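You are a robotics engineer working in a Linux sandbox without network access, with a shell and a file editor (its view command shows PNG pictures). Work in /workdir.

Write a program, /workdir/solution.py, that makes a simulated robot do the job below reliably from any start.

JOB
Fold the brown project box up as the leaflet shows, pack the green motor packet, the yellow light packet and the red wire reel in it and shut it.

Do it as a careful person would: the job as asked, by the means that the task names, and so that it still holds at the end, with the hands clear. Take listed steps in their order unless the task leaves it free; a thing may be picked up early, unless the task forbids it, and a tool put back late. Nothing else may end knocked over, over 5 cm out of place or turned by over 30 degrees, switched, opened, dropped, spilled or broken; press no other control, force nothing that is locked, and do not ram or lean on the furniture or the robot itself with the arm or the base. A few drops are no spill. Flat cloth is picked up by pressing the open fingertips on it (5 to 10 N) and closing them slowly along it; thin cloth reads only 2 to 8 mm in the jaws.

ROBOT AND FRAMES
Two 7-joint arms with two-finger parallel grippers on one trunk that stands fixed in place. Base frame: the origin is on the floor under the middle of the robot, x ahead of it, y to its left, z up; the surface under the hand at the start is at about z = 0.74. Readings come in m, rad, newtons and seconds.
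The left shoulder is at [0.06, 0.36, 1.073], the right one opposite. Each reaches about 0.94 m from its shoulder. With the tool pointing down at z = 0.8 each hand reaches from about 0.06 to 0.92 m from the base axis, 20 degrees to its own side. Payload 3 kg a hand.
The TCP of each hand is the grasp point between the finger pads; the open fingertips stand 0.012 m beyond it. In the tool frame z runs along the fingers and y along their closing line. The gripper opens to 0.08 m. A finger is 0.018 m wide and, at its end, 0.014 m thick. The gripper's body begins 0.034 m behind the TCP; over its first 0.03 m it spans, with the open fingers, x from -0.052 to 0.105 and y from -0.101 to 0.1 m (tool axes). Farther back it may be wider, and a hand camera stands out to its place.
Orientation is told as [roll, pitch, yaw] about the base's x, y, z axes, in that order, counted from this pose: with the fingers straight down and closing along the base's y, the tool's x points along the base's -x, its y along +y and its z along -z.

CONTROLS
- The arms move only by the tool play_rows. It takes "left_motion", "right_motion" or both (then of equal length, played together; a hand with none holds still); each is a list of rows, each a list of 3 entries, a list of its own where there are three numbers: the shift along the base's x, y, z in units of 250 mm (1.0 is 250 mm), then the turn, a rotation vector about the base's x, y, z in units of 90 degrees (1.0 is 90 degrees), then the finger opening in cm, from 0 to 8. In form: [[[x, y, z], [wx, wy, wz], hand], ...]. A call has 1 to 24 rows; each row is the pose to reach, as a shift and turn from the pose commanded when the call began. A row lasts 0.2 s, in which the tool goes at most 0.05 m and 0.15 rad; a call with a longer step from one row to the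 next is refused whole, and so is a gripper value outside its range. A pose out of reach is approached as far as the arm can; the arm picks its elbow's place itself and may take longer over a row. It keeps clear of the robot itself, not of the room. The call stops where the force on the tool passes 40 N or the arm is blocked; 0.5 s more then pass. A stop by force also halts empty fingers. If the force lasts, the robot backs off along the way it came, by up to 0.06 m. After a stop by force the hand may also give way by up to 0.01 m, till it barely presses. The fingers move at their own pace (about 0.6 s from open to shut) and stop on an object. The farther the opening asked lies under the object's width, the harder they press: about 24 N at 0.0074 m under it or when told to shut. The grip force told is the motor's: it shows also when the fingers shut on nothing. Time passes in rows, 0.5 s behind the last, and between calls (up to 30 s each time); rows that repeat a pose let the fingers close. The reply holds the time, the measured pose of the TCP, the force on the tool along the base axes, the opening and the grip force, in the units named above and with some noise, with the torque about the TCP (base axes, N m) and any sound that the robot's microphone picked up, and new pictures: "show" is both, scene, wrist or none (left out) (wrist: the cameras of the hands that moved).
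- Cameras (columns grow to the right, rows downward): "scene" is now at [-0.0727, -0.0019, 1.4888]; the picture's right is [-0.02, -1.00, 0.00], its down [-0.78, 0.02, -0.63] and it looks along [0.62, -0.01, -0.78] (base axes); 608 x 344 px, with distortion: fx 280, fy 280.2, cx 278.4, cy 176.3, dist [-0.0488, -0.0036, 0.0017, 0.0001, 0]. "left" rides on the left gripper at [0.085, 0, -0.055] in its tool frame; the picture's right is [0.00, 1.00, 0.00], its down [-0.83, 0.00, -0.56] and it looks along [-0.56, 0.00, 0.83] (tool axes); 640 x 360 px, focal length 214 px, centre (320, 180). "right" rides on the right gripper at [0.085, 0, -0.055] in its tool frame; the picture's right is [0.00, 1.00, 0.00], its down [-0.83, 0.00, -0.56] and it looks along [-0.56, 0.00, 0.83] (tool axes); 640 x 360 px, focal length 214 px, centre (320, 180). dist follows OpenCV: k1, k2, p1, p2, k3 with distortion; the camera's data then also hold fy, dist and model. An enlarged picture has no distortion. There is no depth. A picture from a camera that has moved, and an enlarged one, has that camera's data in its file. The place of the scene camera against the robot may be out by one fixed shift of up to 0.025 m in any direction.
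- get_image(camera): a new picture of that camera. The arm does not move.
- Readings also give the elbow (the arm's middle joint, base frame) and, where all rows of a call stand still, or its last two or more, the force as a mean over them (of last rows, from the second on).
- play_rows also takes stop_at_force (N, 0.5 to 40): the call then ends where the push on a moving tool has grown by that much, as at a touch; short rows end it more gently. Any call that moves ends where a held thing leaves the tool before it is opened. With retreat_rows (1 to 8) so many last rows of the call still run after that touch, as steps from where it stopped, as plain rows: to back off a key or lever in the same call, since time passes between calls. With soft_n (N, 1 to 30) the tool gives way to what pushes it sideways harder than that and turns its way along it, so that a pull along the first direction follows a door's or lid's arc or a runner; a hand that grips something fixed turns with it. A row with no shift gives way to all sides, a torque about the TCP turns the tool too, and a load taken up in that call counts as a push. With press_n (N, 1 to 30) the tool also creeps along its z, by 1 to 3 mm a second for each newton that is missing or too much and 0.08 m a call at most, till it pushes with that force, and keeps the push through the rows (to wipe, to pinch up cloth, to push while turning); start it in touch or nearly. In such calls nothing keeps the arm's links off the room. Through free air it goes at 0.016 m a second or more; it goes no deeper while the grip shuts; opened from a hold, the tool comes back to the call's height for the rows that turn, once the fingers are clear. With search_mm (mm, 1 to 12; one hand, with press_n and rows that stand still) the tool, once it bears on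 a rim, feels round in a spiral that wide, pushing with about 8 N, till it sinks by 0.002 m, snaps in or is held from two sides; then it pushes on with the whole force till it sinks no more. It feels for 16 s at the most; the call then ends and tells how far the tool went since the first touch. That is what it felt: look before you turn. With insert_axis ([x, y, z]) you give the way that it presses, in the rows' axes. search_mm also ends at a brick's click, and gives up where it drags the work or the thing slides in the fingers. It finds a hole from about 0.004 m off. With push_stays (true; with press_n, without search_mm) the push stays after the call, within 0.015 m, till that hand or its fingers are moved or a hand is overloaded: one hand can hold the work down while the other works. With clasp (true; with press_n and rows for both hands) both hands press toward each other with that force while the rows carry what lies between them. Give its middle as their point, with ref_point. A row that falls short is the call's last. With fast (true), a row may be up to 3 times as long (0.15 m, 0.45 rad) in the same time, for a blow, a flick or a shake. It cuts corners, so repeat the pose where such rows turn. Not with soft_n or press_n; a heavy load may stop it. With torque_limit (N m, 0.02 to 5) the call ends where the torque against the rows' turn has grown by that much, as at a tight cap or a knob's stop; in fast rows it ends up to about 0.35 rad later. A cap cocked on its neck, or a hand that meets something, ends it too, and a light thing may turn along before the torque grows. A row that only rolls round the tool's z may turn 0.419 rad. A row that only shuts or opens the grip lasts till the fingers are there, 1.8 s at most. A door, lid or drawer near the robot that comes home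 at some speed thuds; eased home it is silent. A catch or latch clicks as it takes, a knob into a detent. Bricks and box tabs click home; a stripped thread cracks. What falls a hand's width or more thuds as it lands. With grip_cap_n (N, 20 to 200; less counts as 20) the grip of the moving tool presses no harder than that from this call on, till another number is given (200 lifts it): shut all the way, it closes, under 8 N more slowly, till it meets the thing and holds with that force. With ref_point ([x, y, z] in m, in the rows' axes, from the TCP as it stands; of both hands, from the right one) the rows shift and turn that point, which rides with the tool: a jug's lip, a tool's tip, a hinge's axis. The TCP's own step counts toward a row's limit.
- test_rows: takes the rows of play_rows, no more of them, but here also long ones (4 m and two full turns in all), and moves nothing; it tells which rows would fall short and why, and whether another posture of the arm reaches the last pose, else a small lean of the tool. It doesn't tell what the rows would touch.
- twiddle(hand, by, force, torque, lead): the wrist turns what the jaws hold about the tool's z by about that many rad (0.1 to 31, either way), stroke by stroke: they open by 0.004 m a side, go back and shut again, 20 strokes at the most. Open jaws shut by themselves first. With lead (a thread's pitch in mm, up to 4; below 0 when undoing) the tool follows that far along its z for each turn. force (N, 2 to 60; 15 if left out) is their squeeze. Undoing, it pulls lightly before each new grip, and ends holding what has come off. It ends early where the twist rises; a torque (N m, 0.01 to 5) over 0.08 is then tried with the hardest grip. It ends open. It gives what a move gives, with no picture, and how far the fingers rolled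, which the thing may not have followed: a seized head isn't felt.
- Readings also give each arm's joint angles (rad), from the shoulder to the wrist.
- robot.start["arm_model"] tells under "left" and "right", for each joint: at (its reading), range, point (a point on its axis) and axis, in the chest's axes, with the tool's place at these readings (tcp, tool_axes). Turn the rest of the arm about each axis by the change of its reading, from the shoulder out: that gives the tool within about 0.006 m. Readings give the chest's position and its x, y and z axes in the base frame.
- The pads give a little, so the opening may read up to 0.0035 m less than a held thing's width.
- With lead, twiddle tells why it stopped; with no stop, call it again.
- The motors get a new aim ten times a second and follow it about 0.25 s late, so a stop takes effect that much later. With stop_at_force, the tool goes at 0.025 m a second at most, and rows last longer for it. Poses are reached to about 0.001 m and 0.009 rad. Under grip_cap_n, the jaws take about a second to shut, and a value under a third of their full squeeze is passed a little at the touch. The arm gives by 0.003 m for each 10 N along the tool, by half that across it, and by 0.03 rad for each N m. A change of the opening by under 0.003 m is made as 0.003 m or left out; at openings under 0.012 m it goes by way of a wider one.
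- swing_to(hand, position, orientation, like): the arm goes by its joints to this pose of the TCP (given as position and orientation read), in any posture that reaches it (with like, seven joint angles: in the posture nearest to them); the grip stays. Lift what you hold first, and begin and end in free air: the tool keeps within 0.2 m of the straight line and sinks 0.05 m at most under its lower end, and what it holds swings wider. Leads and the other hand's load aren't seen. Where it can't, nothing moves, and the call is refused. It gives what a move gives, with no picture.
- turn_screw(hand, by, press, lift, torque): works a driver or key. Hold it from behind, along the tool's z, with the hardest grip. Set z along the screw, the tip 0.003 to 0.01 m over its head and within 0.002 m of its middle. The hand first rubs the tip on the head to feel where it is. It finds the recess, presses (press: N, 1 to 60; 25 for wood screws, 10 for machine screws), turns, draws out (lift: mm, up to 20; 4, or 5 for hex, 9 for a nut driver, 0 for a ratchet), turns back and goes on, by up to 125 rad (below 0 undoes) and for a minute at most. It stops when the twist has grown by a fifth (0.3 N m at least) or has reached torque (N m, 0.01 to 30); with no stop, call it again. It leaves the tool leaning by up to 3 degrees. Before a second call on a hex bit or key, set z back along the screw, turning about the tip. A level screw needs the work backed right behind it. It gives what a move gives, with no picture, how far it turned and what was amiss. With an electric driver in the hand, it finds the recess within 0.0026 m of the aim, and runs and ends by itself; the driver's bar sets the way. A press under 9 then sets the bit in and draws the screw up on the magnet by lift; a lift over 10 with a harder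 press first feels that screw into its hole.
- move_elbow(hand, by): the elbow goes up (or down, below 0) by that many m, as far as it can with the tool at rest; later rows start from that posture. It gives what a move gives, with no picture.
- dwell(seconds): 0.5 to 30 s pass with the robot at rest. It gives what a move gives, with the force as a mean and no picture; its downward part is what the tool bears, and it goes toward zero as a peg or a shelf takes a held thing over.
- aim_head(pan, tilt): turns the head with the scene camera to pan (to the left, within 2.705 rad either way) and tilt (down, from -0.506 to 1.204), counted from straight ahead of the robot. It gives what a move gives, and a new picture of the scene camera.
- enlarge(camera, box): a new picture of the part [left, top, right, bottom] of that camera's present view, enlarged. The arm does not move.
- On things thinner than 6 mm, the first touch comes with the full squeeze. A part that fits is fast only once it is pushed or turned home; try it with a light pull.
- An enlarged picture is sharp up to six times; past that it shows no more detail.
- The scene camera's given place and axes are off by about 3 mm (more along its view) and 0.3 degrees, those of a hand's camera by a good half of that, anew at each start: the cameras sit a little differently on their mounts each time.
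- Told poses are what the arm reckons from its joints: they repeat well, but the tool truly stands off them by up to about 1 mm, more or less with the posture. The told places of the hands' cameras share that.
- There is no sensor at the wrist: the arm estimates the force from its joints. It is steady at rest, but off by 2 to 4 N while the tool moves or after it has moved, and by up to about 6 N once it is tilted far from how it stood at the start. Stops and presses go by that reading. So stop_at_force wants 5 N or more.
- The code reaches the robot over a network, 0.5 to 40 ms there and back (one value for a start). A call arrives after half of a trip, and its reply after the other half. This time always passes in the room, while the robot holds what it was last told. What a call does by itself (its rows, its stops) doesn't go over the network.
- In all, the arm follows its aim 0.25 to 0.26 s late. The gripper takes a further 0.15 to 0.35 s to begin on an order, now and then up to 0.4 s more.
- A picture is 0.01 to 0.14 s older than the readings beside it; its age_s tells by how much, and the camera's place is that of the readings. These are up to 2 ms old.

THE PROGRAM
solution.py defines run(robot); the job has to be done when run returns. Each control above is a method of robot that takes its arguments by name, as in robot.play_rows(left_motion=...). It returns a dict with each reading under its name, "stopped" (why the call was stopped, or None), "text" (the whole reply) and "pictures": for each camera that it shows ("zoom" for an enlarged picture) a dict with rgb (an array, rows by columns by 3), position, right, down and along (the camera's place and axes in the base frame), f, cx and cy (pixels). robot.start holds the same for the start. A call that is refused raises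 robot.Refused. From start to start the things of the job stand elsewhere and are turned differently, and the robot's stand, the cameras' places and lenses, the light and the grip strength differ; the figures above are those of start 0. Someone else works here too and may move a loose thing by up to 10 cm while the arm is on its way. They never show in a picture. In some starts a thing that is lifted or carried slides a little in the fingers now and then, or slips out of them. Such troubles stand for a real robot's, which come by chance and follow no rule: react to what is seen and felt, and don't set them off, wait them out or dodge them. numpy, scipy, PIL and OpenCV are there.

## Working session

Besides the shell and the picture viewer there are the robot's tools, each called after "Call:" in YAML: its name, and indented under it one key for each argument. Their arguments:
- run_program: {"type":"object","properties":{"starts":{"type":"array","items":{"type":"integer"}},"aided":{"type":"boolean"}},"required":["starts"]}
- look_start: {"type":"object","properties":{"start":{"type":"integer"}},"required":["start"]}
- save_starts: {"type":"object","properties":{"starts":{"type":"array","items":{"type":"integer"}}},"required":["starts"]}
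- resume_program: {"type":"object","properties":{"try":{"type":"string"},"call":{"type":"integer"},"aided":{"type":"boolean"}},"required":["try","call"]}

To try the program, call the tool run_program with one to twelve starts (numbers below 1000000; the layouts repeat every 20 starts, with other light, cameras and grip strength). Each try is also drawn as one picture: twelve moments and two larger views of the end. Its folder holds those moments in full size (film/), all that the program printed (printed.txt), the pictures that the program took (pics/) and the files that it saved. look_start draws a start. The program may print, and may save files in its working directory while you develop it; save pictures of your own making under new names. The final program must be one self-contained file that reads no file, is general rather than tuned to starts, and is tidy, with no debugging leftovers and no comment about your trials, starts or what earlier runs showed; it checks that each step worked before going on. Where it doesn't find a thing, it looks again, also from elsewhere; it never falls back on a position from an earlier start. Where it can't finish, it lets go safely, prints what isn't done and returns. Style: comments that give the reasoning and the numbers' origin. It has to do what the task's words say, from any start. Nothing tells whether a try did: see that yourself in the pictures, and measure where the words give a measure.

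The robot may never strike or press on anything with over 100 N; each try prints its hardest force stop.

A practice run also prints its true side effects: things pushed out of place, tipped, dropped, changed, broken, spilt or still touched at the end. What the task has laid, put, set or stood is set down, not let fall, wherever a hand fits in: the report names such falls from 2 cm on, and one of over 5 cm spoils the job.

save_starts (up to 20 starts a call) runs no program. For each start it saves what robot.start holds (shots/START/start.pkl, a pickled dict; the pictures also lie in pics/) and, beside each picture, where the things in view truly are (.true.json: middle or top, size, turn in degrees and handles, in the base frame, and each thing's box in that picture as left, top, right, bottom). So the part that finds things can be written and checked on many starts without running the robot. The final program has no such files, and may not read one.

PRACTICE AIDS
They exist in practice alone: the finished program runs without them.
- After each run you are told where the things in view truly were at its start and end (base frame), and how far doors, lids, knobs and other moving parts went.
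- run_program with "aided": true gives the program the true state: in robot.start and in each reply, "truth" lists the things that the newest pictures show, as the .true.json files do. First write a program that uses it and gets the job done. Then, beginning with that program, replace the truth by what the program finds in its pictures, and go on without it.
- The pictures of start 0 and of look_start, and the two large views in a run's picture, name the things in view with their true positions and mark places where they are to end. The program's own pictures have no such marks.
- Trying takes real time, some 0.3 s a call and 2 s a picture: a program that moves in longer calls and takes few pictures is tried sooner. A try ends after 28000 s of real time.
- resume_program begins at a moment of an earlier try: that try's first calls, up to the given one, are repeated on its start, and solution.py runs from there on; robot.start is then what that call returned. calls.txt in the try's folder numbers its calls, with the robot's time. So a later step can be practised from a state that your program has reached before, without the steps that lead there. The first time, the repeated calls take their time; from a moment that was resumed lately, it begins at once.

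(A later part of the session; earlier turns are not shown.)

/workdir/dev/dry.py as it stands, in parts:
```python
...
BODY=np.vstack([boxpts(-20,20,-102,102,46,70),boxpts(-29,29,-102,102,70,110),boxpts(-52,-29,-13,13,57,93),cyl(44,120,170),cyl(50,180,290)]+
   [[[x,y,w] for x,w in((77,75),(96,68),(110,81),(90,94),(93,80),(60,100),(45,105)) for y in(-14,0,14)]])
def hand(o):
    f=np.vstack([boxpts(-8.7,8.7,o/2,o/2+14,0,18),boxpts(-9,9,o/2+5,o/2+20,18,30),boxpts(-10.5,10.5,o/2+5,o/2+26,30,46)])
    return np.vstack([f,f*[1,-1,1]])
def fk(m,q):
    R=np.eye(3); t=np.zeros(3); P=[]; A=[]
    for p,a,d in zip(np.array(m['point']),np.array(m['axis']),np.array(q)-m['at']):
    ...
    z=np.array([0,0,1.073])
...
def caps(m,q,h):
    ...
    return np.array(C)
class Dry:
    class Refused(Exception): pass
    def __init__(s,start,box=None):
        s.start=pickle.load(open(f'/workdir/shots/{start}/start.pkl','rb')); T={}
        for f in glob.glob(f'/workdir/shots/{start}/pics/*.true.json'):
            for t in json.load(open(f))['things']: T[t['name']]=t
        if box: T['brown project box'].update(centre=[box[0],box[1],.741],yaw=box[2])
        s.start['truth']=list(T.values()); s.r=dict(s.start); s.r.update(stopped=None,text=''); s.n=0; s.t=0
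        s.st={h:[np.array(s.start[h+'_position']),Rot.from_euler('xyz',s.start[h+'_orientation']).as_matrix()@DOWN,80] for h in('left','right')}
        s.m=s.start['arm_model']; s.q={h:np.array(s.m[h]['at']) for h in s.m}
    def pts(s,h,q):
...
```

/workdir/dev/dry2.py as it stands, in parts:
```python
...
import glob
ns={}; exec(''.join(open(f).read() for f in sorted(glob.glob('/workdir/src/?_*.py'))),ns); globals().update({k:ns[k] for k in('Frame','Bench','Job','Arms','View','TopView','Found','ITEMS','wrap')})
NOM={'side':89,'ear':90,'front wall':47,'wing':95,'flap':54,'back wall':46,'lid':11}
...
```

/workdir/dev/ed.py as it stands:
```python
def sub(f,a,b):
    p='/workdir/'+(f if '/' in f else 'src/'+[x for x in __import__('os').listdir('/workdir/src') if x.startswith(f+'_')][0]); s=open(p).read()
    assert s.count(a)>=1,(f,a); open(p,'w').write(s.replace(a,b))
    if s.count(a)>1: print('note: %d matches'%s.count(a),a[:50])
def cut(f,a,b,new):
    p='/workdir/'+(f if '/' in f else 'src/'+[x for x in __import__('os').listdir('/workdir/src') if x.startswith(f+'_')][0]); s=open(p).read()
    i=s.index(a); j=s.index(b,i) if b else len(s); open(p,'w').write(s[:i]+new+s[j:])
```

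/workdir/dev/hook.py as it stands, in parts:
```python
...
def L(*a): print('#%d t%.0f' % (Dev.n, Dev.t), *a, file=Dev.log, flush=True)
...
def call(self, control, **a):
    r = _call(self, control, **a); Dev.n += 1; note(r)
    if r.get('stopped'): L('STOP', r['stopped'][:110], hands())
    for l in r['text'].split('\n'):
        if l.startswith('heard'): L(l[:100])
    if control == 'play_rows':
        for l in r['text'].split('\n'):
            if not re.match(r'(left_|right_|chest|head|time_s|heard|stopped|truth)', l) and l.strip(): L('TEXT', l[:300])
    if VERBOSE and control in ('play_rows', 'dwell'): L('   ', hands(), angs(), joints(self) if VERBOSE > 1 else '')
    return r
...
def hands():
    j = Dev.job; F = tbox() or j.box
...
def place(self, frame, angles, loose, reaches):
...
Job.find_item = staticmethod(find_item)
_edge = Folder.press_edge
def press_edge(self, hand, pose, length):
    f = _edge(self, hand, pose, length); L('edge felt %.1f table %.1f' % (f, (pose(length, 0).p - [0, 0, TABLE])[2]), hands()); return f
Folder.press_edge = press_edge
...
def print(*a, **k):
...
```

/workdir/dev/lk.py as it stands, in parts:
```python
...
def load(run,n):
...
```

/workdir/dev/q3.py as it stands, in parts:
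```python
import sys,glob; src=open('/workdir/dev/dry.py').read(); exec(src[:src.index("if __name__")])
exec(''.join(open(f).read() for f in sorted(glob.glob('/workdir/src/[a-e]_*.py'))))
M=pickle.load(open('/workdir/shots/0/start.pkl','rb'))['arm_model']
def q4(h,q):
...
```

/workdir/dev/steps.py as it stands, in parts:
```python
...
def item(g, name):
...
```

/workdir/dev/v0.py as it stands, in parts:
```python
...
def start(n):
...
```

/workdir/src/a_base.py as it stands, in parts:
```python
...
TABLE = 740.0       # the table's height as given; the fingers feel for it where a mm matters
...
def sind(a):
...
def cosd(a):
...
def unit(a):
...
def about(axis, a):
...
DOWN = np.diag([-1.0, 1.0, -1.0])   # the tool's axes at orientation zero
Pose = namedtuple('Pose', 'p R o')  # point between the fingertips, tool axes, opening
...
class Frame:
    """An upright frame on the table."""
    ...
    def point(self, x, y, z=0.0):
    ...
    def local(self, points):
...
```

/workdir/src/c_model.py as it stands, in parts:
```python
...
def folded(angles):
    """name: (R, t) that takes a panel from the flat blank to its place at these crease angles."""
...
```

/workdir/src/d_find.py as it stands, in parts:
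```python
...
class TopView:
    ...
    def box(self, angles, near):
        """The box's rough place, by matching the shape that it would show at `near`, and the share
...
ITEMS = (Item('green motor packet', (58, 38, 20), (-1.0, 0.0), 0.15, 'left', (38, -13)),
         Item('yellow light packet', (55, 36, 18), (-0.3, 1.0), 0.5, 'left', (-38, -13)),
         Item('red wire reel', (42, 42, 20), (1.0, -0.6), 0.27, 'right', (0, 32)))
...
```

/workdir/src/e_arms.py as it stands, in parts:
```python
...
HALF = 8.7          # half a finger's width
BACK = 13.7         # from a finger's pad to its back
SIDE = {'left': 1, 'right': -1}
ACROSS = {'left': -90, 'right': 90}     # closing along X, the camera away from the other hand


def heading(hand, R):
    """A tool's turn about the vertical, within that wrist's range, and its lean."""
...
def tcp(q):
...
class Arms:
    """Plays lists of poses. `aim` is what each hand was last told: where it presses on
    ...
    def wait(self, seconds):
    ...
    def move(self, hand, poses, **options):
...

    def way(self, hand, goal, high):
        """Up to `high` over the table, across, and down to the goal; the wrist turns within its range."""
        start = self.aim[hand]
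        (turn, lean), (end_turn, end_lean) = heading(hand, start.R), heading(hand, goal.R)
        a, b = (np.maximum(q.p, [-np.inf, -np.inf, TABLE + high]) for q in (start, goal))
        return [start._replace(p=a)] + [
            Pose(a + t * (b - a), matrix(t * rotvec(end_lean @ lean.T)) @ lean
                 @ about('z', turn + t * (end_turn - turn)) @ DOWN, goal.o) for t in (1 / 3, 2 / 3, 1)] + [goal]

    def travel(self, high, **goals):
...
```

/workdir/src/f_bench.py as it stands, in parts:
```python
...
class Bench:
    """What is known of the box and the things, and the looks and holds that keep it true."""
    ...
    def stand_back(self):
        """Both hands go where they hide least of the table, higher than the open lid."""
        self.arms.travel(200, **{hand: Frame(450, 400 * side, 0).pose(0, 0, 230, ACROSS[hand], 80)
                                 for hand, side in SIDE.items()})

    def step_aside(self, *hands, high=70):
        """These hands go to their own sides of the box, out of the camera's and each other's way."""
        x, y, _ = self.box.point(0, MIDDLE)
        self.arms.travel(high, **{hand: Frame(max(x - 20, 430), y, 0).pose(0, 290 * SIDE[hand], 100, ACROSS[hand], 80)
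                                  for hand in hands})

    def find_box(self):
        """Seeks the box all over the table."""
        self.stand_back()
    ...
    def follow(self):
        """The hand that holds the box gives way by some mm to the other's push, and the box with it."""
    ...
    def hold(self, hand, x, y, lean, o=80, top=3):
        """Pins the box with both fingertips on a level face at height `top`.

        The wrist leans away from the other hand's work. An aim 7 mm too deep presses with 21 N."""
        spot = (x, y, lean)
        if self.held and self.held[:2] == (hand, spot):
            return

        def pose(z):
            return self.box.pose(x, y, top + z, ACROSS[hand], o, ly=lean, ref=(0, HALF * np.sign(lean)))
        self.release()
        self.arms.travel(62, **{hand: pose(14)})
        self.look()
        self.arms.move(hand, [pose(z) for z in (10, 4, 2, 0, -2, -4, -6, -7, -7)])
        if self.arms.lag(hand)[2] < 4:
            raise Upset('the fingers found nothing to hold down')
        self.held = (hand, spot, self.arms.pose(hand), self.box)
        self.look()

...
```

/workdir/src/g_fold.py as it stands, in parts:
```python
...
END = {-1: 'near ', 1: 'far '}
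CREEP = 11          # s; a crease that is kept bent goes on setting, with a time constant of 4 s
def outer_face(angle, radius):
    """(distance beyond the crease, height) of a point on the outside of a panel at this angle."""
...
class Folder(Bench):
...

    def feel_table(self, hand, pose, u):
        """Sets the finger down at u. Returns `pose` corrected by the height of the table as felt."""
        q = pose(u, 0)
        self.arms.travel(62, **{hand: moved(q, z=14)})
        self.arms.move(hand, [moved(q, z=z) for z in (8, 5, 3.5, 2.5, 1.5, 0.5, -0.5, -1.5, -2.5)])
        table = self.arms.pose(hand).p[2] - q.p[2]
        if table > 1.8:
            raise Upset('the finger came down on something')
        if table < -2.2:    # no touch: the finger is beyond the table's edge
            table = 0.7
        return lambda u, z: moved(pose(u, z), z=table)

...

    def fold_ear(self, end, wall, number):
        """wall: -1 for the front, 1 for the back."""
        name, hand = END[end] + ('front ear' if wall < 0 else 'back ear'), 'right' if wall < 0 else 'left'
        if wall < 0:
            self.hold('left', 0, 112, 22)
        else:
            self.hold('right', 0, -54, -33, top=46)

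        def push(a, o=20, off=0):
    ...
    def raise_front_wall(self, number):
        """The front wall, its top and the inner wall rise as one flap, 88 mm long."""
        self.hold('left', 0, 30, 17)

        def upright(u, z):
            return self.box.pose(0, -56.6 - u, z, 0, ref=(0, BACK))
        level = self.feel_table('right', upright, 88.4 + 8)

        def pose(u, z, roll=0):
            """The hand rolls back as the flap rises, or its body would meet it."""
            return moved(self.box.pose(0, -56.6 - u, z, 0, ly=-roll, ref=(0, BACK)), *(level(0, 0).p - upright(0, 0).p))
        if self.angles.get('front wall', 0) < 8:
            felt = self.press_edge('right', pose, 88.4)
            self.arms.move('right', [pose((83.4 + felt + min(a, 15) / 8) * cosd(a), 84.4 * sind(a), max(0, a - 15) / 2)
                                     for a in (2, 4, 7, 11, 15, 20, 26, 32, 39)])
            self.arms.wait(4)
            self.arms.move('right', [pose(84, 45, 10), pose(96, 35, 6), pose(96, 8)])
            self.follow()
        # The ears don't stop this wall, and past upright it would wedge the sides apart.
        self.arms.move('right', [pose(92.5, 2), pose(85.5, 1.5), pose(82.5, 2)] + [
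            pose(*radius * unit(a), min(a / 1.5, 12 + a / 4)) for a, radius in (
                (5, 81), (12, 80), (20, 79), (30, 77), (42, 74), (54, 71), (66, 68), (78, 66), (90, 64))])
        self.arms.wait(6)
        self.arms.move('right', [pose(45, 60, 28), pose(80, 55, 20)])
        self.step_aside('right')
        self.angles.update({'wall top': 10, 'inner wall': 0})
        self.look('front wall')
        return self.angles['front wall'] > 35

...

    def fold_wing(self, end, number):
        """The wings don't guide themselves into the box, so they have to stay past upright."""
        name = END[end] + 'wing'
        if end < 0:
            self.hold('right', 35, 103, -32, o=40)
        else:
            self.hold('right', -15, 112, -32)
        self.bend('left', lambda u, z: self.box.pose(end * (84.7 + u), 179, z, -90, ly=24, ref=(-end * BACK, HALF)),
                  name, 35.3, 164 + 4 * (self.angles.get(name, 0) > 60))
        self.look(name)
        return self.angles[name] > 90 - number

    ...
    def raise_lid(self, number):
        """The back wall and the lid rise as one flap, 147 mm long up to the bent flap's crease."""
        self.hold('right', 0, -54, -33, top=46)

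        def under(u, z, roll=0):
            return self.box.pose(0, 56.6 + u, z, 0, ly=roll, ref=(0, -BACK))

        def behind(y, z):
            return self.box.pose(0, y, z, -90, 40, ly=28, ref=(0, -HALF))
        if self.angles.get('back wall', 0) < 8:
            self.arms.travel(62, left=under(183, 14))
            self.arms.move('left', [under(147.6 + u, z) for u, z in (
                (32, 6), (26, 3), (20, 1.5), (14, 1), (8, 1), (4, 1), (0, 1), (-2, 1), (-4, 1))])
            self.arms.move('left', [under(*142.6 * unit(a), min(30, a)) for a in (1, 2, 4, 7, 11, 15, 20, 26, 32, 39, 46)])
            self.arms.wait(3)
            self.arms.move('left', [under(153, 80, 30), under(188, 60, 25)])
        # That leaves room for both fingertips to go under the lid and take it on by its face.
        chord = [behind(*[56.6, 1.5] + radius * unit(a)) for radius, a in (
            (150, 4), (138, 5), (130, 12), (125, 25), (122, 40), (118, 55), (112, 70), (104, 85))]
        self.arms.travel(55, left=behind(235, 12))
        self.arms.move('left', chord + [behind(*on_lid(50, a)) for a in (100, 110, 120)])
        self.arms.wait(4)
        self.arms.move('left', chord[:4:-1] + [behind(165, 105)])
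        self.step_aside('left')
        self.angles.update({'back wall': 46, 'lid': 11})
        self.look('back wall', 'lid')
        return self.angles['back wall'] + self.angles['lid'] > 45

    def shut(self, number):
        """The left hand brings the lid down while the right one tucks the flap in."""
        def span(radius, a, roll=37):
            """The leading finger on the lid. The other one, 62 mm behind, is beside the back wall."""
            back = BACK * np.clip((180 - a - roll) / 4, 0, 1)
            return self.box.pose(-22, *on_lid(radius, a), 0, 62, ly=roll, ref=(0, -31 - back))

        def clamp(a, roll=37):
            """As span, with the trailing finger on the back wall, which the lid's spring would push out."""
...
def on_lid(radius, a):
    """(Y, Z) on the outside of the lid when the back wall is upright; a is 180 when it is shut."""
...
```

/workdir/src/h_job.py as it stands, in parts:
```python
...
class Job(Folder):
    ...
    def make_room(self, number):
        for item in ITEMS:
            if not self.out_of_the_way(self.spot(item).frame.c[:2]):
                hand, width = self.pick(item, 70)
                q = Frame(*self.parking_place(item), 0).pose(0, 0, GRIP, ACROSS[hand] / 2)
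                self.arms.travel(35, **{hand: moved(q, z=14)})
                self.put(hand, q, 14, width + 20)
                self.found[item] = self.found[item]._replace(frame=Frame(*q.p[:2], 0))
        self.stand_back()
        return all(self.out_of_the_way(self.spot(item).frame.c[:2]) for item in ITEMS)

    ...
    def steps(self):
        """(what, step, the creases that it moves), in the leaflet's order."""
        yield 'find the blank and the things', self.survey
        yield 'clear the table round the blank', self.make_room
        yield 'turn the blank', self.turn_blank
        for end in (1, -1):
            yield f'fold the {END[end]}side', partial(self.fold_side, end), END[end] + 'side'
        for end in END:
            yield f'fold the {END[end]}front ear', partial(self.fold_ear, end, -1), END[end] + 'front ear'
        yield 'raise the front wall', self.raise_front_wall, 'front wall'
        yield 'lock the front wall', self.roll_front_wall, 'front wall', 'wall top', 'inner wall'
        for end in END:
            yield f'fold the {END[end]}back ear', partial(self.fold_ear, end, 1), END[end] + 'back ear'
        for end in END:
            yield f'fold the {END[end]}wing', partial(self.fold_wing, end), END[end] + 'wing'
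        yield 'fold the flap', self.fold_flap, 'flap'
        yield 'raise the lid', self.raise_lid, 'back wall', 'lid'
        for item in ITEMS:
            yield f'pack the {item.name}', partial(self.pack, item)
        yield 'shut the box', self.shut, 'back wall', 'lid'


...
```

```bash
cd /workdir; cat > dev/dry3.py <<'E'
# dry3.py "x,y;x,y" [words]: least arm clearance / hand gap / joint margin per step, elbows at their top
import sys,glob; src=open('/workdir/dev/dry.py').read(); exec(src[:src.index("class Dry")])
import os
SW=float(os.environ.get('SWL',0)),float(os.environ.get('SWR',0))
def swivel(m,q,h):
    P=fk(m,q)[2]; u=P[5]-P[0]; u/=np.linalg.norm(u); e=P[3]-P[0]; side=np.cross([0,0,1],u); side/=np.linalg.norm(side); up=np.cross(u,side)
    return np.arctan2(e@side,e@up)*(1 if h=='left' else -1)
def ik2(m,q,p,R,h):
    want=np.radians(SW[h=='right'])
    for it in range(30):
        p1,R1,P,A=fk(m,q); s=swivel(m,q,h); e=np.r_[p-p1,Rot.from_matrix(R@R1.T).as_rotvec(),.2*(want-s)]
        if np.abs(e).max()<1e-3: break
        J=np.vstack([np.cross(A,p1-P).T,A.T,[.2*(swivel(m,q+1e-4*d,h)-s)/1e-4 if k<4 else 0 for k,d in enumerate(np.eye(7))]])
        dq=J.T@np.linalg.solve(J@J.T+1e-4*np.eye(7),e); q=q+dq*min(1,.4/np.abs(dq).max())
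    lo,hi=np.array(m['range']).T; g=np.minimum(q-lo,hi-q)[3:]
    return q,np.degrees(g.min())-99*(np.abs(e[:6]).max()>.004),int(g.argmin())+4
ns={}; exec(''.join(open(f).read() for f in sorted(glob.glob('/workdir/src/?_*.py'))),ns); globals().update({k:ns[k] for k in('Frame','Bench','Job','Arms','Found','ITEMS','SIDE')})
S=pickle.load(open('/workdir/shots/0/start.pkl','rb')); M=S['arm_model']
class St: pass
def pts(q):
    T=lambda P:q.p+(np.c_[P[:,:2],-P[:,2]])@q.R.T
    return T(BODY),T(hand(q.o))
def play(s,ways,**k):
    rows=s.rows(ways); n=len(next(iter(rows.values())))
    for i in range(n):
        for h in rows: s.aim[h]=rows[h][i]
        if i%2 and i<n-1: continue
        for h in rows:
            q=s.aim[h]; St.q[h],mg,j=ik2(M[h],St.q[h],ns['tcp'](q)/1e3,q.R,h); St.lim=min(St.lim,(mg,h[0]+str(j)))
        A,B=pts(s.aim['left']),pts(s.aim['right']); CA,CB=caps(M['left'],St.q['left'],'left'),caps(M['right'],St.q['right'],'left')
        ta,tb=cKDTree(np.vstack(A)),cKDTree(np.vstack(B))
        St.gap=min(St.gap,(ta.query(np.vstack(B),distance_upper_bound=60)[0].min(),St.n))
        St.arm=min(St.arm,(min((np.linalg.norm(CA[:,None,:3]-CB[None,:,:3],axis=2)-CA[:,3:]-CB[:,3]).min(),(tb.query(CA[:,:3])[0]-CA[:,3]).min(),(ta.query(CB[:,:3])[0]-CB[:,3]).min()),St.n))
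        P=St.box.local(np.vstack(A+B)); St.ext=np.maximum(St.ext,[(P[:,0]-.25*P[:,2]).max(),P[P[:,2]<48,1].max(initial=0),-P[P[:,2]<48,1].min(initial=0)])
    St.n+=1; return False
Arms.play=play; Arms.wait=lambda s,t:0; Arms.sync=lambda s,h:0; Bench.good_posture=lambda s,h:0
_pose=Arms.pose
def pose(s,h):
    if not hasattr(s,'aim'): return _pose(s,h)
    f=sys._getframe(1).f_code.co_name; q=s.aim[h]
    return q._replace(o=St.item.size[1]) if f=='pick' else q
Arms.pose=pose
def lag(s,h):
    f=sys._getframe(1).f_code.co_name
    return np.array([0,0,7.]) if f=='hold' else 4.4*sys._getframe(1).f_locals['outward'] if f=='press_edge' else np.zeros(3)
Arms.lag=lag
NOM={'side':89,'ear':90,'front wall':47,'wing':95,'flap':54,'back wall':46,'lid':float(os.environ.get('LID',11))}
def look(s,*c):
    for k in c: s.angles[k]=89 if k=='lid' and s.angles.get('lid',0)>50 else [a for w,a in NOM.items() if w in k.replace('near','')][0]
Bench.look=look
class R: start=S
for at in sys.argv[1].split(';'):
    j=Job(R); j.box=j.work=St.box=Frame(*map(float,at.split(',')),0); j.arms.clicks=2; St.q={h:np.array(M[h]['at']) for h in M}; St.lim=St.gap=St.arm=(999,0); St.n=0; St.ext=np.zeros(3); j.step_aside(*SIDE); out=[]
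    for st in list(j.steps())[3:]:
        if 'pack' in st[0] or len(sys.argv)>2 and not any(w in st[0] for w in sys.argv[2].split(',')): continue
        St.lim=St.gap=St.arm=(999,0); St.n=0; St.ext=np.zeros(3); st[1](0)
        out.append(''.join(w[0] for w in st[0].split() if w!='the')+':%.0f@%d'%St.arm+(' g%.0f@%d'%St.gap)*int(St.gap[0]<35)+(' L%.0f%s'%St.lim)*int(St.lim[0]<12)+(' E%d,%d,%d'%tuple(St.ext))*('EXT' in os.environ))
    print(at,' | '.join(out),flush=True)
E
time (python3 dev/dry3.py "440,-30;480,-80;440,48" & python3 dev/dry3.py "510,-30;550,-30;480,0"; wait)
```

```text
510,-30 ffs:5@6 | fns:27@4 | fnfe:21@2 | fffe:36@2 | rfw:29@8 g31@8 | lfw:43@5 g31@6 | fnbe:29@4 g28@4 | ffbe:17@2 g28@2 | fnw:25@7 | ffw:59@7 | ff:46@2 g26@2 | rl:65@8 | sb:62@8 g26@8
440,-30 ffs:-6@6 | fns:33@4 L11r4 | fnfe:29@2 L11r4 | fffe:35@1 | rfw:15@8 g31@8 | lfw:43@5 g31@6 | fnbe:27@4 g28@4 | ffbe:20@2 g28@2 | fnw:16@7 L8l4 | ffw:51@7 | ff:33@2 g26@2 | rl:56@8 | sb:56@8 g26@8
550,-30 ffs:12@6 | fns:25@4 | fnfe:19@2 | fffe:38@2 | rfw:36@8 g31@8 | lfw:44@5 g31@6 | fnbe:32@4 g28@4 | ffbe:17@2 g28@2 | fnw:33@7 | ffw:66@7 | ff:54@2 g26@2 | rl:71@8 | sb:67@8 g26@8
480,-80 ffs:-6@6 | fns:25@4 | fnfe:20@2 | fffe:34@2 | rfw:41@8 g31@8 | lfw:44@5 g31@6 | fnbe:28@4 g28@4 | ffbe:23@2 g28@2 | fnw:18@7 | ffw:42@7 | ff:35@2 g26@2 | rl:63@8 | sb:53@8 g26@8
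480,0 ffs:6@6 | fns:32@4 | fnfe:28@3 | fffe:37@2 | rfw:14@8 g31@8 | lfw:43@5 g31@6 | fnbe:29@4 g28@4 | ffbe:15@2 g28@2 | fnw:25@7 L11l4 | ffw:65@7 | ff:45@2 g26@2 | rl:62@8 | sb:65@8 g26@8
440,48 ffs:17@7 | fns:36@4 | fnfe:33@2 | fffe:27@2 | rfw:-0@8 g31@8 | lfw:42@5 g31@6 | fnbe:29@4 g28@4 L10l4 | ffbe:11@2 g28@2 | fnw:34@7 L3l4 | ffw:75@7 | ff:48@2 g26@2 | rl:61@8 | sb:71@8 g26@8
real	0m9.581s
user	0m17.156s
sys	0m0.116s
```

```bash
cd /workdir; for sw in "20 0" "-20 0" "0 20" "0 -20" "20 20" "30 30"; do set -- $sw; echo "L$1 R$2"; SWL=$1 SWR=$2 python3 dev/dry3.py "440,-30;520,-60" ; done | sed 's/ g[0-9]*@[0-9]*//g; s/@[0-9]*//g'
```

```text
L20 R0
440,-30 ffs:4 | fns:25 L11r4 | fnfe:19 L11r4 | fffe:48 | rfw:118 | lfw:43 | fnbe:27 | ffbe:60 | fnw:90 L-1l4 | ffw:36 | ff:78 | rl:79 | sb:60 L12l4
520,-60 ffs:71 | fns:37 | fnfe:60 | fffe:103 | rfw:100 | lfw:54 | fnbe:29 | ffbe:57 | fnw:94 L-86l4 | ffw:46 | ff:77 | rl:102 | sb:61
L-20 R0
440,-30 ffs:-6 | fns:33 L11r4 | fnfe:19 L11r4 | fffe:35 | rfw:6 | lfw:44 | fnbe:24 | ffbe:-25 | fnw:16 L9l4 | ffw:54 | ff:16 | rl:55 | sb:54
520,-60 ffs:-1 | fns:27 | fnfe:19 | fffe:30 | rfw:18 | lfw:44 | fnbe:29 | ffbe:-14 | fnw:25 | ffw:57 | ff:25 | rl:63 | sb:60
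L0 R20
440,-30 ffs:42 | fns:33 | fnfe:29 | fffe:35 | rfw:15 | lfw:43 | fnbe:28 | ffbe:22 | fnw:23 L8l4 | ffw:49 | ff:31 | rl:58 | sb:96
520,-60 ffs:54 | fns:25 | fnfe:19 | fffe:55 | rfw:40 | lfw:44 | fnbe:37 | ffbe:31 | fnw:40 | ffw:69 | ff:59 | rl:79 | sb:97
L0 R-20
440,-30 ffs:-29 | fns:33 | fnfe:29 | fffe:-7 | rfw:-4 | lfw:43 | fnbe:28 | ffbe:22 | fnw:17 L8l4 | ffw:58 | ff:39 | rl:57 | sb:51
520,-60 ffs:-15 | fns:22 | fnfe:19 | fffe:1 | rfw:16 | lfw:43 | fnbe:28 | ffbe:18 | fnw:23 | ffw:53 | ff:44 | rl:65 | sb:51
L20 R20
440,-30 ffs:70 | fns:25 | fnfe:19 | fffe:57 | rfw:118 | lfw:43 | fnbe:28 | ffbe:63 | fnw:95 L-1l4 | ffw:34 | ff:76 | rl:80 | sb:96 L12l4
520,-60 ffs:115 | fns:53 | fnfe:60 | fffe:128 | rfw:100 | lfw:54 | fnbe:37 | ffbe:68 | fnw:101 L-86l4 | ffw:61 | ff:91 | rl:109 | sb:97
L30 R30
440,-30 ffs:159 | fns:135 | fnfe:181 | fffe:182 | rfw:128 | lfw:165 | fnbe:33 | ffbe:78 | fnw:110 L8l4 | ffw:114 | ff:149 | rl:117 | sb:106 L12l4
520,-60 ffs:144 | fns:110 | fnfe:138 | fffe:170 | rfw:116 | lfw:124 | fnbe:59 | ffbe:106 | fnw:119 | ffw:113 | ff:139 | rl:141 | sb:108
```

```bash
cd /workdir; cat > /tmp/a.py <<'E'
import sys; sys.argv=['','']; src=open('/workdir/dev/dry3.py').read(); exec(src[:src.index("for at in sys.argv")])
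np.set_printoptions(precision=0,suppress=True,linewidth=200)
def mn(m,q,p,R,g=None):
    for it in range(30):
        p1,R1,P,A=fk(m,q); e=np.r_[p-p1,Rot.from_matrix(R@R1.T).as_rotvec()]
        if np.abs(e).max()<1e-4: break
        J=np.vstack([np.cross(A,p1-P).T,A.T]); dq=J.T@np.linalg.solve(J@J.T+1e-4*np.eye(6),e); q=q+dq*min(1,.1/np.abs(dq).max())
    return q
j=Job(R); a=j.arms
for h,q0,q1,high in (('left',[40,5,-24,153,5,23,-79],[36,30,4,129,65,17,-113],62),('right',[21,3,-16,156,2,22,-87],[26,43,1,106,28,28,-88],62),('right',[110,-62,-95,148,-79,64,-16],[136,-61,-114,137,-85,54,85],62),('left',[-100,-32,132,144,94,40,-139],[-93,-36,135,136,88,35,-121],0)):
    q0,q1=np.radians(q0),np.radians(q1); P=[]
    for q in(q0,q1):
        p,Rr,_,_=fk(M[h],q); P.append(ns['Pose'](p*1e3+12*Rr[:,2],Rr,0))
    a.aim[h]=P[0]; q=q0
    for r in a.rows({h:a.way(h,P[1],high)})[h]: q=mn(M[h],q,ns['tcp'](r)/1e3,r.R)
    print(np.degrees(q),np.degrees(q1),'swivel',np.degrees([swivel(M[h],x,h) for x in(q0,q,q1)]))
for h in SIDE:
  for sw in(20,30,40):
    SW=(sw,sw); g=Frame(480,330*SIDE[h],0).pose(0,0,130,ns['ACROSS'][h]); q=np.radians([40,30,-30,140,0,30,-80])
    q=ik2(M[h],q,ns['tcp'](g)/1e3,g.R,h)[0]; print(h,sw,np.degrees(q),fk(M[h],q)[2][3]*1e3)
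E
python3 /tmp/a.py
```

```text
[  33.   30.    7.  129.   63.   16. -112.] [  36.   30.    4.  129.   65.   17. -113.] swivel [-2.  4.  2.]
[ 25.  43.   2. 106.  27.  28. -87.] [ 26.  43.   1. 106.  28.  28. -88.] swivel [-1.  1.  1.]
[ 136.  -61. -114.  137.  -85.   54.   85.] [ 136.  -61. -114.  137.  -85.   54.   85.] swivel [62. 56. 55.]
[ -93.  -36.  135.  136.   88.   35. -121.] [ -93.  -36.  135.  136.   88.   35. -121.] swivel [-24. -25. -25.]
left 20 [-89.  20.  87. 150. -37.  34. -59.] [ 145.  470. 1369.]
left 30 [-89.  30.  87. 149. -50.  41. -51.] [ 145.  521. 1344.]
left 40 [-89.  40.  87. 148. -59.  48. -45.] [ 145.  565. 1312.]
right 20 [-89.  20.  87. 150. -37.  34. -59.] [ 145. -470. 1369.]
right 30 [-89.  30.  87. 149. -50.  41. -51.] [ 145. -521. 1344.]
right 40 [-89.  40.  87. 148. -59.  48. -45.] [ 145. -565. 1312.]
```

```bash
cd /workdir; cp -r src dev/src_table_order
cat > /tmp/p.py <<'E'
exec(open('/workdir/dev/ed.py').read())
sub('e',"""ACROSS = {'left': -90, 'right': 90}     # closing along X, the camera away from the other hand
""","""ACROSS = {'left': -90, 'right': 90}     # closing along X, the camera away from the other hand
# From the arm model: a hand's joints at its own side of the table, with the elbow swung 30 degrees out.
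ELBOW_OUT = np.radians([-89, 30, 87, 149, -50, 41, -51])
""")
sub('e',"""    def way(self, hand, goal, high):""","""    def spread(self, hand):
        \"\"\"Swings the elbow out, where the hand is. Else the wrists would meet over the box.\"\"\"
        if abs(self.readings[hand + '_joint angles'] - ELBOW_OUT)[:3].max() > 0.35:
            q = self.aim[hand]
            self.call('swing_to', hand=hand, position=list(tcp(q) / 1000), like=list(ELBOW_OUT),
                      orientation=list(Rotation.from_matrix(q.R @ DOWN).as_euler('xyz')))

    def way(self, hand, goal, high):""")
sub('f',"""                                 for hand, side in SIDE.items()})

""","""                                 for hand, side in SIDE.items()})
        for hand in SIDE:
            self.arms.spread(hand)

""")
sub('f',"""                                  for hand in hands})
""","""                                  for hand in hands})
        for hand in hands:
            self.arms.spread(hand)
""")
sub('f',"An aim 7 mm too deep presses with 21 N.","An aim 8.5 mm too deep presses with some 22 N.")
sub('f',"(10, 4, 2, 0, -2, -4, -6, -7, -7)","(10, 4, 2, 0, -2, -4, -6, -7.5, -8.5, -8.5)")
cut('g',"    def feel_table","    def fold_ear",'''    def press_edge(self, hand, pose, length, number):
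        """Slides the finger along the table onto a panel's edge till it lags by 4.4 mm: with these
        10 N the edge rises with it by friction. Returns how much farther out the edge was felt.

        pose(u, z) puts the lower edge of the finger's back u beyond the crease and z over the table."""
        # The finger has to pass over the table and still meet the 3 mm edge, and its height is only
        # known to 1 mm: so each try takes another.
        low = (0.8, 0.3, 1.3, 0.6)[number % 4]
        outward, felt = pose(1, 0).p - pose(0, 0).p, 0.0
        self.arms.move(hand, [pose(length + u, low + z) for u, z in (
            (8, 6), (8, 3), (8, 1.5), (7, 0.7), (5, 0.3), (2, 0), (0, 0), (-2, 0), (-4, 0), (-6, 0))])
        for _ in range(3):
            excess = self.arms.lag(hand) @ outward - 4.4
            if abs(excess) < 0.9:
                break
            # A quarter of any push goes into the hand that holds the box.
            before, felt = felt, max(-5, felt + np.clip(excess / 0.75, -5, 5))
            self.arms.move(hand, [pose(length - 6 + u, low) for u in ((before + felt) / 2, felt)])
        return felt

    def fold_side(self, end, number):
        name = END[end] + 'side'
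        self.hold('left', 0, 112, 22)

        def pose(u, z):
            return self.box.pose(end * (89 + u), 28, z, 90, ly=-15, ref=(-end * BACK, -HALF))
        self.arms.travel(62, right=pose(50, 14))
        if self.angles.get(name, 0) < 12:
            # A first lift by the edge leaves a gap under it. The finger keeps its pressure as the arm
            # is stiffer upward than sideways: it cuts the arc by up to 9.5 mm.
            felt = self.press_edge('right', pose, 42, number)
            self.arms.move('right', [pose(42 * cosd(a) - cut + felt, 0.4 + 40 * sind(a)) for a, cut in (
                (3, 6), (7, 6.5), (12, 7.5), (18, 8.5), (25, 9.5), (32, 9.5), (40, 8.5), (46, 7.5))]
                + [pose(44 + felt, 25), pose(48 + max(felt, 0), 12)])
            self.follow()
        # The finger goes into that gap and pushes the side over by its face, 10 mm below the edge.
        # The ears' roots meet the floor at 145 degrees. An aim of 165 presses on with 15 N, which
        # gains the 148 that leave the side upright, and bends the ears back a little.
        self.arms.move('right', [pose(*row) for row in ((47, 4.5), (44, 2.5), (39, 2.5), (36, 3.5))]
                       + [pose(42 * cosd(a) - 4, 42 * sind(a) - 8.6) for a in (25, 37, 50, 62)] + [pose(7, 31.4)]
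                       + [pose(*outer_face(a, 32)) for a in (95, 110, 125, 138, 148, 154, 160, 164)])
        self.arms.wait(CREEP)
        self.arms.move('right', [pose(*outer_face(a, 32)) for a in (120, 95)] + [pose(25, 34), pose(35, 60)])
        self.step_aside('right')
        self.angles.update({END[end] + 'front ear': -12, END[end] + 'back ear': -12})
        self.look(name)
        return self.angles[name] > 84 - 2 * number

''')
cut('g',"        def upright(u, z):","        # The ears don't stop this wall",'''        def pose(u, z, roll=0):
            """The hand rolls back as the flap rises, or its body would meet it."""
            return self.box.pose(0, -56.6 - u, z, 0, ly=-roll, ref=(0, BACK))
        self.arms.travel(62, right=pose(96.4, 14))
        if self.angles.get('front wall', 0) < 8:
            felt = self.press_edge('right', pose, 88.4, number)
            self.arms.move('right', [pose((83.4 + felt + min(a, 15) / 8) * cosd(a), 0.4 + 84.4 * sind(a), max(0, a - 15) / 2)
                                     for a in (2, 4, 7, 11, 15, 20, 26, 32, 39)])
            self.arms.wait(4)
            self.arms.move('right', [pose(84, 45, 10), pose(96, 35, 6), pose(96, 8)])
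            self.follow()
''')
sub('g',"[pose(92.5, 2), pose(85.5, 1.5), pose(82.5, 2)]","[pose(94, 4), pose(92.5, 2.4), pose(85.5, 1.9), pose(82.5, 2.4)]")
cut('g',"    def fold_wing","    def shut",'''    def raise_back_wall(self, number):
        """The back wall, the lid and its flap rise as one, 180 mm long."""
        self.hold('right', 0, -54, -33, top=46)

        def pose(u, z, roll=0):
            return self.box.pose(0, 56.6 + u, z, 0, ly=roll, ref=(0, -BACK))
        self.arms.travel(62, left=pose(188.7, 14))
        if self.angles.get('back wall', 0) < 5:
            felt = self.press_edge('left', pose, 180.7, number)
            self.arms.move('left', [pose((175.2 + felt) * cosd(a), 0.4 + 176 * sind(a), max(0, a - 12) / 2)
                                    for a in (1, 2, 4, 7, 11, 15, 20, 26, 32)])
            self.arms.wait(4)
            self.arms.move('left', [pose(165, 80, 10), pose(180, 60, 6), pose(190, 30), pose(190, 10)])
            self.follow()
        # Pushed at its end, the lid would bend instead of the wall: the finger slides down its back
        # as soon as the hand's body clears the flap.
        self.arms.move('left', [pose(*radius * unit(a), min(1.2 * a - 3, 33)) for radius, a in (
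            (184, 2.5), (176, 3), (174, 8), (172, 16), (170, 28), (168, 42), (165, 56), (160, 70), (152, 82))]
            + [pose(*on_lid(*row) - [56.6, 0], 33) for row in ((92, 92), (82, 102), (68, 112), (52, 122))])
        self.arms.wait(5)
        self.arms.move('left', [pose(*row, 33) for row in ((-14, 105), (0, 130), (30, 150), (70, 145), (110, 130), (140, 130))])
        self.step_aside('left')
        self.angles.update({'back wall': 47, 'lid': 17})
        self.look('back wall', 'lid')
        return self.angles['back wall'] + self.angles['lid'] > 52 - 3 * number

    def riding(self, name, angles, point, turn, o, tilt=0):
        """The pose of a hand that lies along the flat lid with its fingertips' middle at `point`, closes
        across it and points at its crease, and is then folded up with that panel."""
        R, t = folded({**self.angles, **angles})[name]
        return Pose(self.box.place(R @ point + t),
                    self.box.R @ R @ about('x', -90) @ about('y', tilt) @ about('z', turn) @ DOWN, o)

    def fold_wing(self, end, number):
        """The wings don't guide themselves into the box, so they have to stay past upright."""
        name, turn = END[end] + 'wing', 90 * end - 90
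        self.hold('right', 0, -54, -33, top=46)

        def gripping(a, o, back=0):
            return self.riding(name, {name: a}, [end * (106 + back * sind(22)), 162 + back * cosd(22), 1.5], turn, o, 22 * end)

        def astride(u, o, behind=0, up=0):
            """The fingertips' inner corner u beyond the crease, the rear pad `behind` the lid. The
            hand leans out so that its body clears the flap."""
            return self.riding('lid', {}, [end * (84.7 + u + HALF * cosd(40)), 170 + up, o / 2 - behind], turn, o, 40 * end)
        if self.angles.get(name, 0) < 40:
            # The lid gives way to a push, but not to a twist.
            now = self.angles.get(name, 0)
            self.arms.travel(190, left=gripping(now, 50, 45))
            self.arms.move('left', [gripping(now, 50, 20), gripping(now, 50), gripping(now, 0)])
            self.arms.move('left', [gripping(a, 0) for a in np.linspace(now, 102, 15)], pinching=True)
            self.arms.wait(4)
            self.arms.move('left', [gripping(a, 0) for a in (88, 74, 60)], pinching=True)
            self.arms.move('left', [gripping(60, 26)] * 3 + [gripping(60, 26, back) for back in (15, 45)], pinching=True)
            self.arms.move('left', [gripping(30, 44, 50), astride(50, 44, 20, 15)])
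        else:
            self.arms.travel(190, left=astride(50, 44, 20, 15))
        # One finger now pushes the wing along the lid, then the two pinch it to 160 degrees.
        self.arms.move('left', [astride(*row) for row in (
            (36, 44, 20), (26, 44, 20), (18, 44, 19), (10, 44, 17), (2, 44, 15), (-6, 44, 13), (-12, 40, 9),
            (-18, 34, 5), (-22, 28, 2), (-25, 23), (-27, 19), (-28, 15 - number), (-28, 15 - number))], pinching=True)
        self.arms.wait(CREEP)
        self.arms.move('left', [astride(*row) for row in (
            (-26, 24), (-20, 34, 4), (-10, 44, 10), (5, 44, 12), (25, 44, 12), (45, 44, 12, 20))], pinching=True)
        self.step_aside('left', high=190)
        self.angles[name] = 94
        self.look('back wall', 'lid', name)
        return self.angles[name] > 88 - number

    def fold_flap(self, number):
        """The flap springs halfway back: against the front wall, that spring will keep the lid shut."""
        self.hold('right', 0, -54, -33, top=46)
        wall, flap = self.angles['back wall'], self.angles.get('flap', 0)
        # The lid is drawn back to 40 degrees meanwhile, so that the hand needn't lean so far.
        back = max(wall + self.angles['lid'] - 40, 0)

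        def gripping(share, o, out=0):
            return self.riding('flap', {'back wall': wall - share * back, 'flap': flap + share * (94 - flap)},
                               [0, 213 + out, 1.5], 0, o)
        self.arms.travel(190, left=gripping(0, 50, 45))
        self.arms.move('left', [gripping(0, 50, 20), gripping(0, 50), gripping(0, 0)])
        self.arms.move('left', [gripping(share, 0) for share in np.linspace(0, 1, 15)], pinching=True)
        self.arms.wait(CREEP)
        wall, back, flap = wall - 3, back - 3, 94
        self.arms.move('left', [self.riding('flap', {'back wall': wall - share * back, 'flap': 55 + 39 * share}, [0, 213, 1.5], 0, 0)
                                for share in np.linspace(1, 0, 7)], pinching=True)
        self.arms.move('left', [self.riding('flap', {'back wall': wall, 'flap': 55}, [0, 213 + out, 1.5], 0, 30)
                                for out in (0, 0, 0, 15, 45)], pinching=True)
        self.step_aside('left', high=190)
        self.angles['flap'] = 55
        self.look('back wall', 'lid', 'flap')
        return self.angles['flap'] > 40

''')
cut('h',"        for end in END:\n            yield f'fold the {END[end]}wing'","        for item in ITEMS:\n            yield f'pack",'''        yield 'raise the back wall', self.raise_back_wall, 'back wall', 'lid'
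        for end in END:
            yield f'fold the {END[end]}wing', partial(self.fold_wing, end), 'back wall', 'lid', END[end] + 'wing'
        yield 'fold the flap', self.fold_flap, 'back wall', 'lid', 'flap'
''')
sub('dev/hook.py',"def press_edge(self, hand, pose, length):\n    f = _edge(self, hand, pose, length); L('edge felt %.1f table %.1f' % (f, (pose(length, 0).p - [0, 0, TABLE])[2]), hands())","def press_edge(self, *a):\n    f = _edge(self, *a); L('edge felt %.1f' % f, hands())")
sub('dev/hook.py',"heard|stopped|truth)","heard|stopped|truth|(left|right) joints allow|played|nothing)")
# dry3: min-norm IK and swings
sub('dev/dry3.py',"St.q[h],mg,j=ik2(M[h],St.q[h],ns['tcp'](q)/1e3,q.R,h);","St.q[h],mg,j=mn(M[h],St.q[h],ns['tcp'](q)/1e3,q.R); s.readings[h+'_joint angles']=St.q[h];")
sub('dev/dry3.py',"        if i%2 and i<n-1: continue\n","")
sub('dev/dry3.py',"ns={}; exec(","""def mn(m,q,p,R,like=None):
    for it in range(60):
        p1,R1,P,A=fk(m,q); e=np.r_[p-p1,Rot.from_matrix(R@R1.T).as_rotvec()]
        if np.abs(e).max()<3e-4 and (like is None or it>30): break
        J=np.vstack([np.cross(A,p1-P).T,A.T]); Ji=J.T@np.linalg.inv(J@J.T+1e-4*np.eye(6)); dq=Ji@e
        if like is not None and it<30: dq+=.3*(np.eye(7)-Ji@J)@(like-q)
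        q=q+dq*min(1,.15/np.abs(dq).max())
    lo,hi=np.array(m['range']).T; g=np.minimum(q-lo,hi-q)
    return q,np.degrees(g.min())-99*(np.abs(e).max()>.004),int(g.argmin())+1
def call(s,control,hand,like,**k):
    q=s.aim[hand]; q0=St.q[hand]; St.q[hand]=s.readings[hand+'_joint angles']=mn(M[hand],np.array(like),ns['tcp'](q)/1e3,q.R,np.array(like))[0]
    St.sw+='*%s%.0f'%(hand[0],max(np.linalg.norm(fk(M[hand],q0+t*(St.q[hand]-q0))[0]*1e3-ns['tcp'](q)) for t in(.25,.5,.75)))
ns={}; exec(""")
sub('dev/dry3.py',"class St: pass","class St: sw=''")
sub('dev/dry3.py',"Bench.good_posture=lambda s,h:0","Arms.call=call")
sub('dev/dry3.py',"j.step_aside(*SIDE); out=[]","j.stand_back(); out=[St.sw]; yaw=float(os.environ.get('YAW',0)); j.box=Frame(*(j.work.point(0,44)+eval(os.environ.get('OFF','0,0,0'))-44*ns['about']('z',yaw)[:,1])[:2],yaw)")
sub('dev/dry3.py',"list(j.steps())[3:]","list(j.steps())[2:]")
sub('dev/dry3.py',"St.n=0; St.ext=np.zeros(3); st[1](0)","St.n=0; St.ext=np.zeros(3); St.sw=''; st[1](0)")
sub('dev/dry3.py',"+':%.0f@%d'%St.arm","+St.sw+(':%.0f@%d'%St.arm)*int(St.arm[0]<50)")
sub('dev/dry3.py',"os.environ.get('LID',11)","os.environ.get('LID',17)")
E
python3 /tmp/p.py;  (python3 dev/dry3.py "440,-30;480,-80;440,48" & python3 dev/dry3.py "510,-30;550,-30;480,0"; wait)
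```

```text
440,-30 *l192*r190 | tb L10l4 | ffs g33@5 | fns g33@3 | fnfe | fffe | rfw g32@7 | lfw g30@6 | fnbe*l23 g28@4 | ffbe g28@2 | rbw | fnw*l6 L-2l4 | ffw | ff*l66 | sb g26@8 L12l4
510,-30 *l192*r190 | tb*l6*r1 | ffs g33@5 | fns*r0 g33@3 | fnfe | fffe*r0 | rfw g32@7 | lfw g30@6 | fnbe g28@4 | ffbe g28@2 | rbw | fnw L8l4 | ffw | ff*l37 | sb g26@8
480,-80 *l192*r190 | tb*l8 | ffs g33@5 | fns g33@3 | fnfe | fffe | rfw g32@7 | lfw g30@6 | fnbe g28@4 | ffbe*l1 g28@2 | rbw | fnw L10l4 | ffw | ff*l36 | sb*l2 g26@8
550,-30 *l192*r190 | tb*l6*r1 | ffs*r0 g33@5 | fns*r0 g33@3 | fnfe*r0 | fffe*r0 | rfw*r1 g32@7 | lfw g30@6 | fnbe*l0 g28@4 | ffbe*l0 g28@2 | rbw | fnw*l6 | ffw*l15 | ff*l35 | sb*l0*l1*r1 g26@8
440,48 *l2*l192*r190 | tb*r1 L6l4 | ffs*r0 g33@5 | fns*r0 g33@3 | fnfe*r0 | fffe*r0 | rfw*r1 g32@7 | lfw g30@6 | fnbe g28@4 | ffbe g28@2 | rbw | fnw*l7 L-13l4 | ffw | ff*l6 | sb*r2 g26@8
480,0 *l0*l1*r1*l192*r190 | tb*r1 | ffs*r0 g33@5 | fns*r0 g33@3 | fnfe*r0 | fffe*r0 | rfw g32@7 | lfw g30@6 | fnbe*l10 g28@4 | ffbe g28@2 | rbw | fnw*l7 L-1l4 | ffw | ff*l64 | sb g26@8
```

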